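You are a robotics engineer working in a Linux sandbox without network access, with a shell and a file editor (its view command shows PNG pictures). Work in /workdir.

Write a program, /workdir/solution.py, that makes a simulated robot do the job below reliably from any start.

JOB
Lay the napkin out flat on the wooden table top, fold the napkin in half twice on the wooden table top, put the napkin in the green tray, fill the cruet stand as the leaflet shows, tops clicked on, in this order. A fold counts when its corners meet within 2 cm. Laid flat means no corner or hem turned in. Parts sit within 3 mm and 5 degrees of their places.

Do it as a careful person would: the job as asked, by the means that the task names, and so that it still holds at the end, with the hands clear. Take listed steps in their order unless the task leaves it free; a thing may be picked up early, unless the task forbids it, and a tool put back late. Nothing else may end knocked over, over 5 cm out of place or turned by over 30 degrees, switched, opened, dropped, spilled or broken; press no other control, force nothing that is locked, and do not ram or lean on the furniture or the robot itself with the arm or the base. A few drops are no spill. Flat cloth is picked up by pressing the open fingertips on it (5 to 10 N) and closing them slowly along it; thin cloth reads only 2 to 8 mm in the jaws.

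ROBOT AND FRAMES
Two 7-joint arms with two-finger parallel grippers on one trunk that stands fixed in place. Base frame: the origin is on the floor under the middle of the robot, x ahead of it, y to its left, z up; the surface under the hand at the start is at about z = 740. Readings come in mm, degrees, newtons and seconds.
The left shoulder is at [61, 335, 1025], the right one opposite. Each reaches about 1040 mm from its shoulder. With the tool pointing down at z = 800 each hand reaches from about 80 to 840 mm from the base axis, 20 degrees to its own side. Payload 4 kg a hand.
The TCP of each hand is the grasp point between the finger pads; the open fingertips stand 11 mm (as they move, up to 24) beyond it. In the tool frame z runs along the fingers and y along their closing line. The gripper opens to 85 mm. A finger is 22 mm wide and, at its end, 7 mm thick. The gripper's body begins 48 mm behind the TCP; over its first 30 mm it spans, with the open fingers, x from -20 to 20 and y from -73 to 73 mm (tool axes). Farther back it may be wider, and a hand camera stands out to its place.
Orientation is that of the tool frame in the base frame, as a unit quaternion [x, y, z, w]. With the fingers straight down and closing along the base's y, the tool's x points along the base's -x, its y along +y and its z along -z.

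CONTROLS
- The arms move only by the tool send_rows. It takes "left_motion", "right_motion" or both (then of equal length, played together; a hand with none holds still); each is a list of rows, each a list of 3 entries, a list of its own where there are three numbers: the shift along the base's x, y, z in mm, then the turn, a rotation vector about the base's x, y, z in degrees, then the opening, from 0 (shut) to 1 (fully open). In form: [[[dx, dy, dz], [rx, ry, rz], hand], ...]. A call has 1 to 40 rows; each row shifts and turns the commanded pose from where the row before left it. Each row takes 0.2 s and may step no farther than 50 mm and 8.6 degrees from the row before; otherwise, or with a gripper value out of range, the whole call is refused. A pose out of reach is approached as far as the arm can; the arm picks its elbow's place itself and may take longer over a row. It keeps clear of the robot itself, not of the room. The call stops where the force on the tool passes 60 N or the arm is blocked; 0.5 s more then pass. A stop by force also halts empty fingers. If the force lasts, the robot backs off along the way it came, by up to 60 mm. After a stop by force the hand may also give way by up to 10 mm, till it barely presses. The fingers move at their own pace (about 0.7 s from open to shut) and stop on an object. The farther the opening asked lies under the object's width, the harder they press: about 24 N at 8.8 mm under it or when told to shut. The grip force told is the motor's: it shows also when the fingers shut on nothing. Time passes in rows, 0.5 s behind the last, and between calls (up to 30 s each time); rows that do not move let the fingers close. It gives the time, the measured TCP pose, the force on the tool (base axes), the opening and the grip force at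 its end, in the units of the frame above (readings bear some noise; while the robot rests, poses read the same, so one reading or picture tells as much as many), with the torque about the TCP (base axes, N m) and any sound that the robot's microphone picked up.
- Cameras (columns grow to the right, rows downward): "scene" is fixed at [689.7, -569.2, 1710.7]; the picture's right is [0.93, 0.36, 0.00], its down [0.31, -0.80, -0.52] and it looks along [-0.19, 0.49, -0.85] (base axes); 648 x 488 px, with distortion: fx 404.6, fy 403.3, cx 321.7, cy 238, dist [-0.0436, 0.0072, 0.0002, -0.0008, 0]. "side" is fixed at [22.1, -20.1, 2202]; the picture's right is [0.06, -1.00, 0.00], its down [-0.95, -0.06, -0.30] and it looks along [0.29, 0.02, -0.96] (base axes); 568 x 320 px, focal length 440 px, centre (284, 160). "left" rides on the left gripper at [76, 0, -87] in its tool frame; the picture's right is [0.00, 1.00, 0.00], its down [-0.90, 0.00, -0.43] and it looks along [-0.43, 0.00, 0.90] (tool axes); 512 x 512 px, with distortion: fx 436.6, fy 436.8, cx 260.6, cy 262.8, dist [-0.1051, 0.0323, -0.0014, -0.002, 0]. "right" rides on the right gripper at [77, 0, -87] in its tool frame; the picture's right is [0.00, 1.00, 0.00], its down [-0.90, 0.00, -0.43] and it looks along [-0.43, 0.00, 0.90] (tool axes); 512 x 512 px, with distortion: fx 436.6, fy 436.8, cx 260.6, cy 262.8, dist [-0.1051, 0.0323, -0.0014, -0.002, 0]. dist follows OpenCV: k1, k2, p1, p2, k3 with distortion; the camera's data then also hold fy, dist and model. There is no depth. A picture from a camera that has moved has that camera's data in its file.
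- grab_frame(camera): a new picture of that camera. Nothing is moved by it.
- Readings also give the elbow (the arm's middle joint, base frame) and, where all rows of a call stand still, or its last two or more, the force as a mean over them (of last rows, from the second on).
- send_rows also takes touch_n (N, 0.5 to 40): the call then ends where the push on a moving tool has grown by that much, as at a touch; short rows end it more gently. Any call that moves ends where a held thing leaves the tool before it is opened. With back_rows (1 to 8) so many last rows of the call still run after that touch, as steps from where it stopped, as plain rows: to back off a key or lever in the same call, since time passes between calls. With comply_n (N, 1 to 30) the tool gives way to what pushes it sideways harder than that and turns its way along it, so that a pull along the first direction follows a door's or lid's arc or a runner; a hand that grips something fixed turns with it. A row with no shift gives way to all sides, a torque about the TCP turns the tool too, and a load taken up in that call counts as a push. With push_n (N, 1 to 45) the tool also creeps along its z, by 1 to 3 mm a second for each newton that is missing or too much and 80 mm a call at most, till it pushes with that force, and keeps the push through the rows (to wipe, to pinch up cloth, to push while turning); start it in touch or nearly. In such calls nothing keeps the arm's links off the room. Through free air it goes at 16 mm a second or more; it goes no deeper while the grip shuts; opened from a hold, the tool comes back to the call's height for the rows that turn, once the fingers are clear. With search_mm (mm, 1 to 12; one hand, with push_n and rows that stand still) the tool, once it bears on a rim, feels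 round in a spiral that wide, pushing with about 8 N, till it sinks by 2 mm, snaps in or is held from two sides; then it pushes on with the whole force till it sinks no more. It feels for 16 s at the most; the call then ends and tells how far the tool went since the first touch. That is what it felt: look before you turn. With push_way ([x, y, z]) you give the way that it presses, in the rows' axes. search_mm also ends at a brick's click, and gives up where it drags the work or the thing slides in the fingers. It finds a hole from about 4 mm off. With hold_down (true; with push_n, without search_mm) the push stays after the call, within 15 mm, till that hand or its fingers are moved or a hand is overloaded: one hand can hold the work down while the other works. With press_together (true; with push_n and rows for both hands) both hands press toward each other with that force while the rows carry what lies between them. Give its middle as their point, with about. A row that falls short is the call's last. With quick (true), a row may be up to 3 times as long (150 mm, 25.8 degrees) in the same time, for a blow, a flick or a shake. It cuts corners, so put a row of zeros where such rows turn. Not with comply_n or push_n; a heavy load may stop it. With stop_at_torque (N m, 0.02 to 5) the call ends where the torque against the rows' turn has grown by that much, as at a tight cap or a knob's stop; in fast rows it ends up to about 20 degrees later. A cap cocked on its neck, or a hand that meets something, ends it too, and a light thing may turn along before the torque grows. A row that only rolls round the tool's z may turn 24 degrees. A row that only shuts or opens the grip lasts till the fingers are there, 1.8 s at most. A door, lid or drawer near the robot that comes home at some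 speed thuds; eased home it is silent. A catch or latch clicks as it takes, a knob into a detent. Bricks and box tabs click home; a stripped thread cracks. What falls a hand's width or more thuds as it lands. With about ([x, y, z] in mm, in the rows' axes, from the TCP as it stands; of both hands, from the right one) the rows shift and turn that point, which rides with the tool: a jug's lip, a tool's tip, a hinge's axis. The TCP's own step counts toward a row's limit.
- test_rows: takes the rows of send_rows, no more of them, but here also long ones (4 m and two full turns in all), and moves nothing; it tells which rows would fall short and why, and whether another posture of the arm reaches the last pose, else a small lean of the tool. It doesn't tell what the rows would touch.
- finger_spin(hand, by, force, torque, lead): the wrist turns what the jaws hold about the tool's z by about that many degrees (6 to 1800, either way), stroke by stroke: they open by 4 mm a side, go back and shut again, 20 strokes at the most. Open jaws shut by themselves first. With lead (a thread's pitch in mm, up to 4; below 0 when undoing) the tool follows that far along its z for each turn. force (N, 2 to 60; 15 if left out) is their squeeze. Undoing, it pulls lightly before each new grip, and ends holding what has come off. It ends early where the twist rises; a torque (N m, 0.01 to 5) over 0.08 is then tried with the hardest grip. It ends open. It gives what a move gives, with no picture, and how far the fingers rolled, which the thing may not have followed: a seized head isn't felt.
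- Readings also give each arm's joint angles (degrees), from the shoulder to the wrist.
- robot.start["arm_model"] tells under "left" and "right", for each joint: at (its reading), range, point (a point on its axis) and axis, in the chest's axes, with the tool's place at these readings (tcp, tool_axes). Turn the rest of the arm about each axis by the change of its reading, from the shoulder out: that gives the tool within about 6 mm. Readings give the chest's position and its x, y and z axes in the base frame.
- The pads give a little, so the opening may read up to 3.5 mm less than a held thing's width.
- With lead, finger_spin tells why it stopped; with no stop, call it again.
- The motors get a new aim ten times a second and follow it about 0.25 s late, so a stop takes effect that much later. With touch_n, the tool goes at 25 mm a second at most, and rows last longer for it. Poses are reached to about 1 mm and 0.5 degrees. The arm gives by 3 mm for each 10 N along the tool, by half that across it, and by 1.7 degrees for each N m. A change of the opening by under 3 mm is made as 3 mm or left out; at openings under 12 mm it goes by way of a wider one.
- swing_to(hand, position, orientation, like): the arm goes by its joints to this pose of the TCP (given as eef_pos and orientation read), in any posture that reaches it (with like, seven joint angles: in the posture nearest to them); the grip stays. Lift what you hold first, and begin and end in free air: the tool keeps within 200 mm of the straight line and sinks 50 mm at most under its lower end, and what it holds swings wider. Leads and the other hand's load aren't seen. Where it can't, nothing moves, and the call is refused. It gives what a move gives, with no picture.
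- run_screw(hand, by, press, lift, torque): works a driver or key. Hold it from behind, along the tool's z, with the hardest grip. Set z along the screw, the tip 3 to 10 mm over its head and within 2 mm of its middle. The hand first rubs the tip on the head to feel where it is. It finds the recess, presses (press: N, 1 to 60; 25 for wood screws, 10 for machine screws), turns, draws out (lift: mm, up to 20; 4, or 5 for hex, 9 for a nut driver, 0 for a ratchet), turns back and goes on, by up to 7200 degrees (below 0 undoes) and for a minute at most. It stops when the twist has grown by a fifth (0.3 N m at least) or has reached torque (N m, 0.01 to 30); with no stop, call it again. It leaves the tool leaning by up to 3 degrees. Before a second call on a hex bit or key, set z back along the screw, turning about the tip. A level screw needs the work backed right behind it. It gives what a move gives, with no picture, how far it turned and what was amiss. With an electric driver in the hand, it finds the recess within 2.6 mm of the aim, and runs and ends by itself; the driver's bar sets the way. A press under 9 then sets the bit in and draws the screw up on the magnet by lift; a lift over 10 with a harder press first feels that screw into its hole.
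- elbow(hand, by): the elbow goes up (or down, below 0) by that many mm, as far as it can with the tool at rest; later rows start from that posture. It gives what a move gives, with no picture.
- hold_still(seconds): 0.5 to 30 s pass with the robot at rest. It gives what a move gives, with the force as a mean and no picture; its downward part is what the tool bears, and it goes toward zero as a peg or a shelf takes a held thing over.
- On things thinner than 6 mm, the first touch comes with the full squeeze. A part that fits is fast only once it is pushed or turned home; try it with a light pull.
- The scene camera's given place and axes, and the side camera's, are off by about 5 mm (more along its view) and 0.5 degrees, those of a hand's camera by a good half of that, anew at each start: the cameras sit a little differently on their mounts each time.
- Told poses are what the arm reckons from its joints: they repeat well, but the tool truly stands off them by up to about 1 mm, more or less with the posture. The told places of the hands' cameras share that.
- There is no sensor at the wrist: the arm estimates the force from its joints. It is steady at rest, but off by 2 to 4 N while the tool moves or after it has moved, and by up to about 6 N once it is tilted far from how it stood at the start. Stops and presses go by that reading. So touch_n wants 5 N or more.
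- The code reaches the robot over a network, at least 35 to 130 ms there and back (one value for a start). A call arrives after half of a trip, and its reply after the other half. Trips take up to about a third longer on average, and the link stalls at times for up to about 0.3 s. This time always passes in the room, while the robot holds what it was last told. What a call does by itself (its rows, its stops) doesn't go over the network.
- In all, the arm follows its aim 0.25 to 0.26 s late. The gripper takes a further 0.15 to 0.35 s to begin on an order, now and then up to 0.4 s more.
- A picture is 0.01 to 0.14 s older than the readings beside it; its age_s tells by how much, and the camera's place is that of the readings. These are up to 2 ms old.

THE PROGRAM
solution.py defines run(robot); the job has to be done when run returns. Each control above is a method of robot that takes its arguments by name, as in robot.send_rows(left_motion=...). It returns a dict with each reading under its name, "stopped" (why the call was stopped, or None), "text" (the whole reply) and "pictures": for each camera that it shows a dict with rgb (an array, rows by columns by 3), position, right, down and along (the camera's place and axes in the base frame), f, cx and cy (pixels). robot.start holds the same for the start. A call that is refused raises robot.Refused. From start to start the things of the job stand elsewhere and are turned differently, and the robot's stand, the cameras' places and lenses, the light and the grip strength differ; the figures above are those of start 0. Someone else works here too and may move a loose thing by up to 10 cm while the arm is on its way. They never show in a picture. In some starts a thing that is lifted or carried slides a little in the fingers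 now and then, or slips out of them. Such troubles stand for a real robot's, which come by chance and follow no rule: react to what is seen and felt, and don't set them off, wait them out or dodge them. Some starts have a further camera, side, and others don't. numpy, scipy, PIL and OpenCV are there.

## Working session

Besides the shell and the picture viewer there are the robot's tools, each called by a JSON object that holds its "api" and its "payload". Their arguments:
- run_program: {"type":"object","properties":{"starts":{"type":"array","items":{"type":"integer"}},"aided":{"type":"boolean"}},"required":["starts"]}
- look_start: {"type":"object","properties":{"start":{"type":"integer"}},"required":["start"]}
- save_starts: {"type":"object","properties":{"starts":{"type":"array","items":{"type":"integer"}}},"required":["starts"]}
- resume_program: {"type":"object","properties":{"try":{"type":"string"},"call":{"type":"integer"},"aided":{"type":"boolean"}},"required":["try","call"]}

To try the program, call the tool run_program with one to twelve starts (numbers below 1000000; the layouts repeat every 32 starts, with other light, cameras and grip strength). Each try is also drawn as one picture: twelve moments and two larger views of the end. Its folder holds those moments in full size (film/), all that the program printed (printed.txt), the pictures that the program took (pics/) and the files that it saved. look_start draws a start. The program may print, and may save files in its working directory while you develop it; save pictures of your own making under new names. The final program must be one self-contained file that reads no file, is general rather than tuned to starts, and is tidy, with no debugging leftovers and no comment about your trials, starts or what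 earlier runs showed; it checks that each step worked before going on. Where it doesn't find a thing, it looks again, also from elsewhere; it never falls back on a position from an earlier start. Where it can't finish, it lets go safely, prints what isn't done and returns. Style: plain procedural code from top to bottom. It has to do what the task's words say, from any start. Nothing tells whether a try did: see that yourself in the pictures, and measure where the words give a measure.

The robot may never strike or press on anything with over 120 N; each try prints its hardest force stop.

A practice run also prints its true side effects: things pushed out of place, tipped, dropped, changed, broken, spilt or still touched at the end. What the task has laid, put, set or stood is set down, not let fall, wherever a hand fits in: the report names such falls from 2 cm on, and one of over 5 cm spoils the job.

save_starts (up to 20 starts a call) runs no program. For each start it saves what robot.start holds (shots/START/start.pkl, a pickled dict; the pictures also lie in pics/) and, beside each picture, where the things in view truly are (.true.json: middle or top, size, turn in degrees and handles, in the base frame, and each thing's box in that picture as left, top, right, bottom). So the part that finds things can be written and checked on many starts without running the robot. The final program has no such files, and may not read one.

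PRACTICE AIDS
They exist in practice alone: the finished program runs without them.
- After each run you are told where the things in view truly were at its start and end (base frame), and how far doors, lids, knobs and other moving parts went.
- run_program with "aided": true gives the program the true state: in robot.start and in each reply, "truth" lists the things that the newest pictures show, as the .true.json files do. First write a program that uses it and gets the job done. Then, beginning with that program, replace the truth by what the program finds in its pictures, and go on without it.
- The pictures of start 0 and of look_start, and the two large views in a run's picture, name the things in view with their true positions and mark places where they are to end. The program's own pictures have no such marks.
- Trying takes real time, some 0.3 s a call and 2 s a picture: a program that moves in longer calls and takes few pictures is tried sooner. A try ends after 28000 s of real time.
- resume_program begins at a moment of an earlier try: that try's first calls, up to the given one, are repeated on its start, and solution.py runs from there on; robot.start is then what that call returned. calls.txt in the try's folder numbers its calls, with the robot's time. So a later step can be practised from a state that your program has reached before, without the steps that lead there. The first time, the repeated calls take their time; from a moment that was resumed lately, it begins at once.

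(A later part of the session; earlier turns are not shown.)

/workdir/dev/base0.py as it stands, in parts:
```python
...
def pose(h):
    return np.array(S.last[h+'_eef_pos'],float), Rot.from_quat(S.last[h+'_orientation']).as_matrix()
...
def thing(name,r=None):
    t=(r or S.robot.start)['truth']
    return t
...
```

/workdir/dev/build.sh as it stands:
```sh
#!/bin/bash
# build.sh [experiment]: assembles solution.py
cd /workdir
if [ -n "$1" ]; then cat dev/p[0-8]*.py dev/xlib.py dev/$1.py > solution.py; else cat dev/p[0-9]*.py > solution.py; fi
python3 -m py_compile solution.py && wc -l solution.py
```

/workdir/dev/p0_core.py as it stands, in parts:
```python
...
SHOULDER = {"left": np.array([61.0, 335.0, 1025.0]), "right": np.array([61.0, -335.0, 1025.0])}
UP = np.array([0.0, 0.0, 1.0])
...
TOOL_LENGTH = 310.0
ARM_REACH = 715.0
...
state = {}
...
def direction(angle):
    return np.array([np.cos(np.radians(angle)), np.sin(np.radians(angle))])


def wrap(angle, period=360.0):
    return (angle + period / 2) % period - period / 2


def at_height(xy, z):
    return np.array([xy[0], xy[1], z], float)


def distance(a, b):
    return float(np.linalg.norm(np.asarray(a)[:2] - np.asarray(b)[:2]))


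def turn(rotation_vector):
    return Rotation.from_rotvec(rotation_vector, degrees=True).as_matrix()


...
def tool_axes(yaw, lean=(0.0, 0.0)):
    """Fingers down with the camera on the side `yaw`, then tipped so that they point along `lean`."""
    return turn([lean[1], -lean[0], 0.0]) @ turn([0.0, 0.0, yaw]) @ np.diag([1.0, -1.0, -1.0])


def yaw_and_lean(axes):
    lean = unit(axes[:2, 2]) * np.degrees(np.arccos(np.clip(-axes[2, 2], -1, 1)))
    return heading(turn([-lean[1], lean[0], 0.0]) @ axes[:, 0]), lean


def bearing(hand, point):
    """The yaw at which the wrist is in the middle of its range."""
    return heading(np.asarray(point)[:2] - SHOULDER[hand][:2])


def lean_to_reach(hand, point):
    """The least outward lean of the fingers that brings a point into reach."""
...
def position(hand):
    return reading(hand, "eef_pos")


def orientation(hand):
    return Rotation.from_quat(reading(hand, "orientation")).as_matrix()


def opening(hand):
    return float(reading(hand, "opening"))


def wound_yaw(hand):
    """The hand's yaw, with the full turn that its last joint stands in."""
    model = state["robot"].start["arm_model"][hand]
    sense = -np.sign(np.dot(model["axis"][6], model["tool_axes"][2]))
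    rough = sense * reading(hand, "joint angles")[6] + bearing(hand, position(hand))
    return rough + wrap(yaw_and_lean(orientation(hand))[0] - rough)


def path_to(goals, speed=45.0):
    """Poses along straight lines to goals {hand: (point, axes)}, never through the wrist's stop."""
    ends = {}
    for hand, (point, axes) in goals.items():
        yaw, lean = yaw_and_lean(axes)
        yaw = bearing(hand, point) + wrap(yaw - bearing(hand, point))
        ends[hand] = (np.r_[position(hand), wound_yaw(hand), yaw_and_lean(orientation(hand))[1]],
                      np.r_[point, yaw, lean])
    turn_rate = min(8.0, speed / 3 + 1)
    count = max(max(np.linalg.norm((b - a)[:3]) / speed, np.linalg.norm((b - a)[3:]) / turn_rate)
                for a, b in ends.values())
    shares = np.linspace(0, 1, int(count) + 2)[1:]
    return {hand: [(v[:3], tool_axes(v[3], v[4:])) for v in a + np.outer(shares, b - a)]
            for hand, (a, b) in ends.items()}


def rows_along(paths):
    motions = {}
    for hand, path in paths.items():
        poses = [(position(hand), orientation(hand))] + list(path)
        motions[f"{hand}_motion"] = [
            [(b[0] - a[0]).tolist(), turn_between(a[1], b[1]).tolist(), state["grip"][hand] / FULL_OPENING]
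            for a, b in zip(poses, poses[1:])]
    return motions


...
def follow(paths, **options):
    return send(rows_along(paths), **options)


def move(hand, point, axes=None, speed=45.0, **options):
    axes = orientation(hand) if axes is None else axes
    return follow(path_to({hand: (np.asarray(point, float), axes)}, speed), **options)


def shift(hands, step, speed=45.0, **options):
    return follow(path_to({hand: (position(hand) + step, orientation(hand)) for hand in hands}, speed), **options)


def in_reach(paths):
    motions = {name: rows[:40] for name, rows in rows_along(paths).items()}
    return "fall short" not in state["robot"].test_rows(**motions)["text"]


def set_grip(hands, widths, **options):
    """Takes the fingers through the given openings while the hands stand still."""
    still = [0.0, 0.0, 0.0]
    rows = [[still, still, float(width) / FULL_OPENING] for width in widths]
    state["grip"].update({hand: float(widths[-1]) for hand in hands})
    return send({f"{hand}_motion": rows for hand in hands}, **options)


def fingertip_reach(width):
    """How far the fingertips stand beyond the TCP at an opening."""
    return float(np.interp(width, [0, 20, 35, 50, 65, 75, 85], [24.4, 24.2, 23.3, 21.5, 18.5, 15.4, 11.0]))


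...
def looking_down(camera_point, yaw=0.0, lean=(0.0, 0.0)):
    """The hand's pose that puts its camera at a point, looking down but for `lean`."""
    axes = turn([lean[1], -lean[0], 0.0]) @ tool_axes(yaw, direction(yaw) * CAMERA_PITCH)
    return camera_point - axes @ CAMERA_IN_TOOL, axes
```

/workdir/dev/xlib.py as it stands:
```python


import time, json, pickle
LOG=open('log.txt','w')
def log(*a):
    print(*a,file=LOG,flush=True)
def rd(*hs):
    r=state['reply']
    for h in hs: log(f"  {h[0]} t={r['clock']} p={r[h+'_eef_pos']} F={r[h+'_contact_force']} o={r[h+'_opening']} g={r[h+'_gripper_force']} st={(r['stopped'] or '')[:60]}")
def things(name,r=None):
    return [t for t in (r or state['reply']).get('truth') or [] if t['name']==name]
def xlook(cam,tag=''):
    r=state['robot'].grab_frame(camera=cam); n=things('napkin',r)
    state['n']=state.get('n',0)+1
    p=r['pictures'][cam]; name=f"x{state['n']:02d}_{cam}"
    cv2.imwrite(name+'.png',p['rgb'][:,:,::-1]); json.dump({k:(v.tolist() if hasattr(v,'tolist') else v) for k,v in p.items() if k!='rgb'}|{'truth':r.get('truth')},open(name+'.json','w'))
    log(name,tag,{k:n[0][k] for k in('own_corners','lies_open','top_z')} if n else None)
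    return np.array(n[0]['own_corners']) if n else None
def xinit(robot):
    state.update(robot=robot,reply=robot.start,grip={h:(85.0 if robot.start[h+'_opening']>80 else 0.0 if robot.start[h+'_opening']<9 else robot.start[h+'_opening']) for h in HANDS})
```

View /workdir/view/a.png

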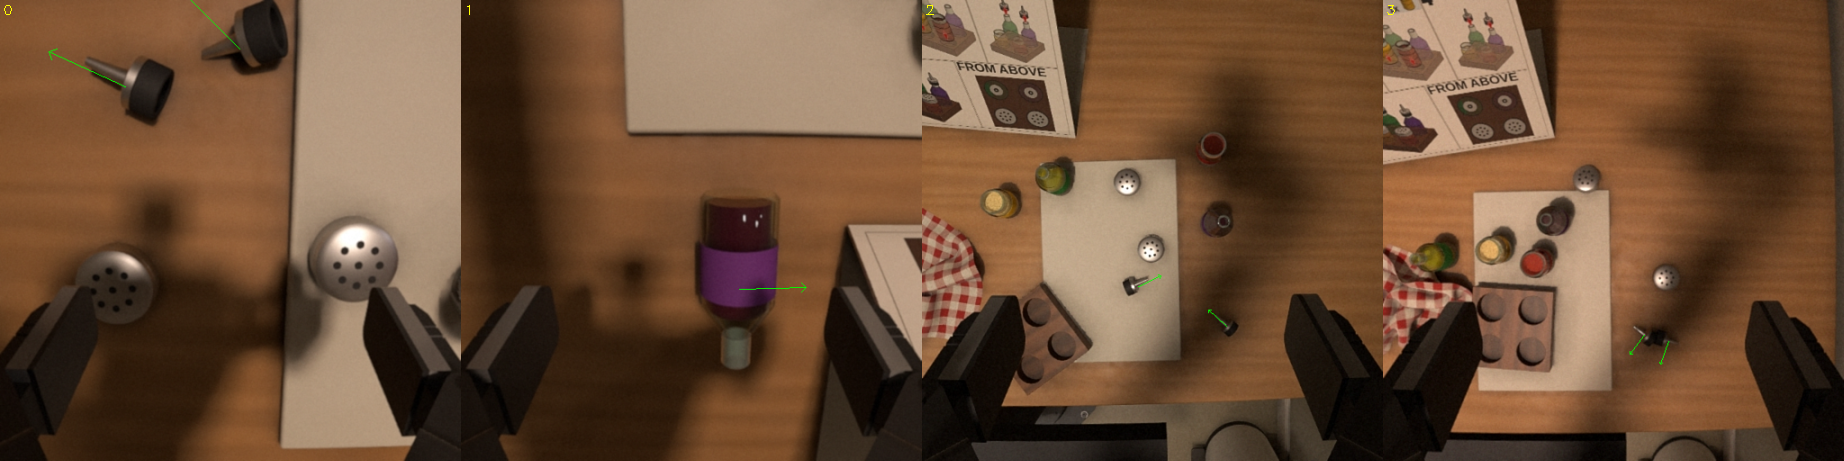

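```bash
cd /workdir; python3 - <<'E'
s=open('dev/p0_core.py').read()
a=s.index('def path_to'); b=s.index('def rows_along')
s=s[:a]+'''def route(stops, speed=45.0):
    """Poses along straight lines through stops {hand: (point, axes)}, never through the wrist's end stop."""
    here = {hand: np.r_[position(hand), wound_yaw(hand), yaw_and_lean(orientation(hand))[1]] for hand in stops[0]}
    paths = {hand: [] for hand in here}
    turn_rate = min(8.0, speed / 3 + 1)
    for stop in stops:
        steps = {}
        for hand, (point, axes) in stop.items():
            yaw, lean = yaw_and_lean(axes)
            yaw = bearing(hand, point) + wrap(yaw - bearing(hand, point))
            steps[hand] = np.r_[point, yaw, lean] - here[hand]
        count = int(max(max(np.linalg.norm(step[:3]) / speed, np.linalg.norm(step[3:]) / turn_rate)
                        for step in steps.values())) + 1
        for hand, step in steps.items():
            values = here[hand] + np.outer(np.arange(1, count + 1) / count, step)
            paths[hand] += [(value[:3], tool_axes(value[3], value[4:])) for value in values]
            here[hand] = values[-1]
    return paths


def path_to(goals, speed=45.0):
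    return route([goals], speed)


'''+s[b:]
s=s.replace('''    motions = {name: rows[:40] for name, rows in rows_along(paths).items()}
''','''    sparse = {hand: path[::-(len(path) // 40 + 1)][::-1] for hand, path in paths.items()}
    motions = rows_along(sparse)
''')
open('dev/p0_core.py','w').write(s)
E
cat > dev/p2_room.py <<'E'
# ---------------------------------------------------------------- keeping clear

TABLE = 740.0
BOARD = np.array([340.0, 230.0, 8.0])
STAND = np.array([132.0, 132.0, 26.0])
TRAY = np.array([220.0, 220.0, 22.0])
LEAFLET_WIDTH, LEAFLET_HEIGHT, LEAFLET_DEPTH, LEAFLET_LEAN = 420.0, 265.0, 193.0, 34.0
WELL_SPACING, WELL_RADIUS, WELL_DEPTH = 68.0, 23.25, 20.0

# Each kind of part as cylinders (radius, from, to) along its axis, and where the fingertips take it.
SHAPES = {"cruet": [(22.5, 0, 78), (10.0, 78, 108)], "shaker": [(22.5, 0, 72)],
          "pourer": [(13.0, 0, 16), (4.5, 16, 40)], "top": [(22.5, 0, 16)]}
TIP_HEIGHT = {"cruet": 48.0, "shaker": 36.0, "pourer": 2.5, "top": 2.5}
KINDS = {"oil cruet": "cruet", "vinegar cruet": "cruet", "cheese shaker": "shaker", "chili shaker": "shaker",
         "first pourer": "pourer", "second pourer": "pourer", "first top": "top", "second top": "top"}


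def radius_of(name):
    return SHAPES[KINDS[name]][0][0]


def height_of(name):
    return SHAPES[KINDS[name]][-1][2]


def local(thing, points):
    """Points in the level frame of a thing with a foot and a yaw."""
    return (np.asarray(points, float) - thing["foot"]) @ turn([0.0, 0.0, thing["yaw"]])


def box_distance(offsets, half_sizes):
    excess = np.abs(offsets) - half_sizes
    return np.linalg.norm(np.maximum(excess, 0), axis=-1) + np.minimum(excess.max(-1), 0)


def board_distance(xy):
    """How far points lie outside the serving board; below zero on it."""
    points = np.concatenate([xy, np.zeros_like(xy[..., :1])], -1)
    return box_distance(local(state["board"], points)[..., :2], BOARD[:2] / 2)


def floor_at(xy):
    return TABLE + BOARD[2] * (board_distance(np.asarray(xy, float)[..., :2]) < 0)


def room_at(points, ignore=()):
    """The distance from each point to the nearest thing that stands on the table."""
    leaflet = local(state["leaflet"], points)
    face = leaflet @ [-np.cos(np.radians(LEAFLET_LEAN)), 0.0, np.sin(np.radians(LEAFLET_LEAN))]
    block = box_distance(leaflet - [LEAFLET_DEPTH / 2, 0, 0], [LEAFLET_DEPTH / 2, LEAFLET_WIDTH / 2, LEAFLET_HEIGHT])
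    room = np.maximum(face, block)
    for name, size in (("tray", TRAY), ("stand", STAND)):
        if name in state and name not in ignore:
            room = np.minimum(room, box_distance(local(state[name], points), size * [0.5, 0.5, 1.0]))
    for name, kind in KINDS.items():
        if name in state and name not in ignore:
            offsets = points - state[name]["foot"]
            along = offsets @ state[name]["axis"]
            across = np.linalg.norm(offsets - along[..., None] * state[name]["axis"], axis=-1)
            for radius, low, high in SHAPES[kind]:
                inside = np.stack([across, along - (low + high) / 2], -1)
                room = np.minimum(room, box_distance(inside, [radius, (high - low) / 2]))
    return room


def hand_balls(width):
    """Balls (x, y, z, radius) in the tool frame that cover the hand at an opening."""
    tip, half = fingertip_reach(width), width / 2
    finger = [(6, 3.5, 5, 5), (6, 3.5, 17, 5), (6, 5, 29, 6), (7, 12, 45, 11), (7, 18, 62, 13)]
    balls = [(a * x, b * (half + y), tip - back, radius) for x, y, back, radius in finger for a in (1, -1) for b in (1, -1)]
    balls += [(0, y, -68, 21) for y in (-40, 0, 40)]
    balls += [(0, 0, z, 45) for z in (-115, -150, -190, -230, -270, -310)]
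    return np.array(balls + [(80, 0, -100, 32), (45, 0, -195, 45)], float)


def hand_room(poses, width, ignore=(), load=None):
    """The least room that the hand, and balls that it carries, have at any of the poses."""
    balls = hand_balls(width) if load is None else np.vstack([hand_balls(width), load])
    points = np.array([point + balls[:, :3] @ axes.T for point, axes in poses])
    return float((room_at(points, ignore) - balls[:, 3]).min())


def comfortable(hand, point, axes):
    """Whether a pose lies well within the arm's range."""
    wrist = point - TOOL_LENGTH * axes[:, 2] - SHOULDER[hand]
    swing = abs(wrap(yaw_and_lean(axes)[0] - bearing(hand, point)))
    return 290 < np.linalg.norm(wrist) < ARM_REACH and np.linalg.norm(wrist[:2]) > 150 and swing <= 135


def travel(hand, point, axes, speed=45.0, ignore=(), load=None, then=()):
    """Goes up, across and down to a pose, no higher than it takes to clear everything."""
    start, start_axes = position(hand), orientation(hand)
    for level in np.arange(min(start[2], point[2]), 1150.0, 15.0):
        above = (at_height(start, max(level, start[2])), start_axes), (at_height(point, max(level, point[2])), axes)
        stops = [pose for pose, low in zip(above, (start, point)) if pose[0][2] > low[2] + 1 or low is point]
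        crossing = route([{hand: pose} for pose in above], 25.0)[hand][len(path_to({hand: above[0]}, 25.0)[hand]):]
        if hand_room(crossing, state["grip"][hand], ignore, load) > 12:
            break
    if stops[-1][0][2] > point[2]:
        stops.append((point, axes))
    return follow(route([{hand: pose} for pose in stops + list(then)], speed))


def free_spot(near, radius, ignore=(), keep_out=None):
    """The level place nearest to a point that has room for a thing and for the hand that takes it again."""
    board = state["board"]["foot"]
    grid = np.stack(np.meshgrid(board[0] + np.arange(-200, 300, 8.0), board[1] + np.arange(-460, 460, 8.0)), -1).reshape(-1, 2)
    grid = grid[(np.abs(board_distance(grid)) > radius + 4) & (grid[:, 0] > board[0] - 215 + radius)
                & (grid[:, 1] > board[1] - 470 + radius)]
    reach = np.linalg.norm(grid - SHOULDER["right"][:2], axis=1)
    grid = grid[(reach > 240) & (reach < 620)]
    if keep_out is not None:
        grid = grid[keep_out(grid) > radius]
    points = np.c_[grid, floor_at(grid) + 8]
    crowding = np.maximum(radius + 45 - room_at(points, ignore), 0)
    best = points[np.argmin(np.linalg.norm(grid - near[:2], axis=1) + crowding ** 2 / 3)]
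    return best - 8 * UP


E
cat > dev/x3.py <<'E'
TN={'cruet stand':'stand','white serving board':'board','green tray':'tray','cruet leaflet':'leaflet'}
def absorb(truth):
    for t in truth or []:
        n=t['name']
        if 'centre' not in t: continue
        c=np.array(t['centre'])
        if n=='cruet leaflet':
            yaw=t['yaw']+90; state['leaflet']={'foot':at_height(c[:2]-direction(yaw)*96,740),'yaw':yaw}
        elif n in TN: state[TN[n]]={'foot':c-UP*t['size'][2]/2,'yaw':t['yaw']+90}
        elif n in KINDS or n in('pourer','shaker top'):
            if n not in KINDS:
                names=[k for k in KINDS if KINDS[k]==n.split()[-1]]
                d=[distance(state[k]['foot'],c) if k in state else 25 for k in names]
                n=names[int(np.argmin(d))]
            state[n]={'foot':c-UP*(t['size'][2]/2 if t['tilt']<45 else 20),'axis':UP,'tilt':t['tilt'],'c':c}
def see(hand,tag):
    r=state['robot'].grab_frame(camera=hand); state['n']=state.get('n',0)+1
    p=r['pictures'][hand]; name=f"x{state['n']:02d}_{tag.replace(' ','-')}"
    cv2.imwrite(name+'.png',p['rgb'][:,:,::-1]); json.dump({k:(v.tolist() if hasattr(v,'tolist') else v) for k,v in p.items() if k!='rgb'}|{'truth':r.get('truth'),'tcp':position(hand).tolist(),'axes':orientation(hand).tolist(),'opening':opening(hand)},open(name+'.json','w'))
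    absorb(r.get('truth')); return r.get('truth')
H='right'
def say(tag): 
    r=state['reply']; rd(H); t=r['text']; extra=[l for l in t.split('\n') if not l.startswith(('left_','right_','clock','chest'))]
    log('   ',tag,' | '.join(extra)[:330])
def best_yaw(point,width,ignore,yaws=None):
    out=[]
    for yaw in (np.arange(-180,180,15.) if yaws is None else yaws):
        lean=lean_to_reach(H,point+UP*60); A=tool_axes(yaw,lean)
        if not comfortable(H,point,A) or np.linalg.norm(lean)>0: continue
        out.append((min(hand_room([(point+UP*k,A) for k in(0,30,60)],width,ignore),14)-abs(wrap(yaw-bearing(H,point)))/40,yaw))
    return max(out) if out else None
def close_look(c,yaw,tag):
    p=at_height(c[:2]+direction(yaw)*40,935); A=tool_axes(yaw,lean_to_reach(H,p)*1.0)
    travel(H,p,A); return see(H,tag)
def stand_move():
    st=state['stand']; c=st['foot']; _,yaw=best_yaw(c+UP*45,85,['stand'],st['yaw']+45+np.arange(4)*90)
    close_look(c,yaw,'stand'); c=state['stand']['foot']; A=tool_axes(yaw)
    follow(route([{H:(c+UP*90,A)},{H:(c+UP*42,A)}],35)); move(H,c+UP*31,speed=5,touch_n=8); say('stand down')
    set_grip([H],[0]); say('stand grip'); hold=position(H)[2]-c[2]
    shift([H],UP*15,8); say('up15'); T=see(H,'standup'); log([t['centre'] for t in T if t['name']=='cruet stand'])
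    b=state['board']['foot']; spot=free_spot(c,80,['stand'],lambda g:b[1]+115-g[:,1])
    load=np.array([(x,y,hold-13,16) for x in np.arange(-90,91,15) for y in np.arange(-90,91,15) if abs(x)+abs(y)<=80],float)
    if travel(H,spot+UP*(hold+15),A,20,['stand'],load): say('lost'); 
    say('over'); shift([H],-UP*25,4,touch_n=6); say('set'); held=position(H)
    set_grip([H],[62]); shift([H],UP*60); state['grip'][H]=85
    close_look(held,yaw,'stand2'); log('stand by hand',held,yaw,state['stand'])
def well(k):
    st=state['stand']; return at_height(st['foot'][:2]+direction(st['yaw']+45+90*k)*34*2**.5,st['foot'][2]+6)
def pick(name):
    kind=KINDS[name]; w=2*radius_of(name); hold=TIP_HEIGHT[kind]+fingertip_reach(w); f=state[name]['foot']
    y=best_yaw(f+UP*hold,w+26,[name])
    close_look(f,y[1] if y else bearing(H,f),name)
    f=state[name]['foot']; y=best_yaw(f+UP*hold,w+26,[name])
    if y is None or state[name]['tilt']>3: log('skip',name); return None
    A=tool_axes(y[1]); state['grip'][H]=w+26; log('pick',name,y)
    follow(route([{H:(at_height(f,930),A)},{H:(f+UP*(hold+25),A)}],40)); move(H,f+UP*hold,speed=8); say('down')
    set_grip([H],[0]); say('grip'); return position(H)[2]-f[2]
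def load_of(name,hold):
    return np.array([(0,0,hold-z,r) for r,lo,hi in SHAPES[KINDS[name]] for z in np.linspace(lo+min(r,hi-lo)*.5,hi,4)],float)
def over(name,hold,target,k,tag):
    st=state['stand']; out=st['yaw']+45+90*k
    _,yaw=best_yaw(target+UP*hold,60,[name,'stand']+state.get('under',[]),out+np.array([0,180,90,-90,30,-30]))
    A=tool_axes(yaw); ign=[name]
    travel(H,at_height(target[:2]-direction(yaw)*30,max(950,target[2]+hold+70)),A,35,ign,load_of(name,hold)); see(H,tag); return A
def release(name):
    set_grip([H],[2*radius_of(name)+14]); shift([H],UP*50)
def run(robot):
    xinit(robot); absorb(robot.start['truth']); t0=time.time(); rng=np.random.default_rng(int(robot.start['left_eef_pos'][0]*10))
    follow(path_to({'left':(np.array([450,200,1200.]),tool_axes(60)),'right':(np.array([450,-450,1200.]),tool_axes(-60))}))
    follow(path_to({'left':looking_down(np.array([530,130,1400.])),'right':looking_down(np.array([530,-500,1400.]))}))
    see('left','overL'); see('right','overR'); b=state['board']['foot']
    follow(path_to({'left':looking_down(np.array([b[0]-20,b[1]+520,1230.])),'right':looking_down(np.array([b[0]+40,b[1]-220,1230.]))})); see('right','mid'); see('left','tray')
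    follow(path_to({'left':(np.array([350,400,1100.]),tool_axes(0)),'right':looking_down(np.array([b[0]+40,b[1]+120,1230.]))})); see('right','mid')
    move(H,*looking_down(np.array([b[0]+10,b[1]+280,1150.]))); see(H,'napkin')
    stand_move(); done={}
    for k,name in ((0,'oil cruet'),(3,'vinegar cruet'),(1,'cheese shaker'),(2,'chili shaker')):
        state['grip'][H]=85; hold=pick(name)
        if hold is None: continue
        A=over(name,hold,well(k),k,'carry'); err=np.r_[direction(rng.uniform(0,360))*k,0]; t=well(k)+err; log('insert',name,'err',err.round(1),'seat z',t[2]+hold)
        follow(route([{H:(t+UP*(hold+60),A)},{H:(t+UP*(hold+26),A)}],30)); move(H,t+UP*(hold-4),speed=5,touch_n=7); say('plain')
        if position(H)[2]>t[2]+hold+3:
            set_grip([H],[0]*5,push_n=10,search_mm=5); say('search')
        release(name); state[name]['foot']=well(k); done[name]=k
    for name,on in (('first top','cheese shaker'),('second top','chili shaker')):
        state['grip'][H]=85
        if on not in done: close_look(state[name]['foot'],bearing(H,state[name]['foot']),name); continue
        hold=pick(name)
        if hold is None: continue
        k=done[on]; state['under']=[on]; A=over(name,hold,well(k)+UP*64,k,'carry'); err=np.r_[direction(rng.uniform(0,360))*(k-1)*2.5,0]; t=state[on]['foot']+UP*72+err; log('cap',name,'err',err.round(1),'rim z',t[2]+hold)
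        follow(route([{H:(t+UP*(hold+40),A)},{H:(t+UP*(hold+6),A)}],30)); move(H,t+UP*(hold-16),speed=4,touch_n=7); say('plain')
        if position(H)[2]>t[2]+hold-2: set_grip([H],[0]*5,push_n=12,search_mm=5); say('search')
        set_grip([H],[0]*8,push_n=28); say('push')
        release(name); state[name]['foot']=t-UP*8; T=see(H,'capped'); log([(q['name'],q['centre'],q['tilt']) for q in T if 'shaker' in q['name']])
    state['grip'][H]=85
    for name in('first pourer','second pourer'): close_look(state[name]['c'],bearing(H,state[name]['c'])+rng.uniform(-60,60),name)
    T=close_look(state['stand']['foot'],0,'end'); log([(q['name'],q.get('centre'),q.get('tilt'),q.get('yaw')) for q in T if 'cruet' in q['name'] or 'shaker' in q['name']]); log('real',time.time()-t0)
E
dev/build.sh x3
```

```text
454 solution.py
```

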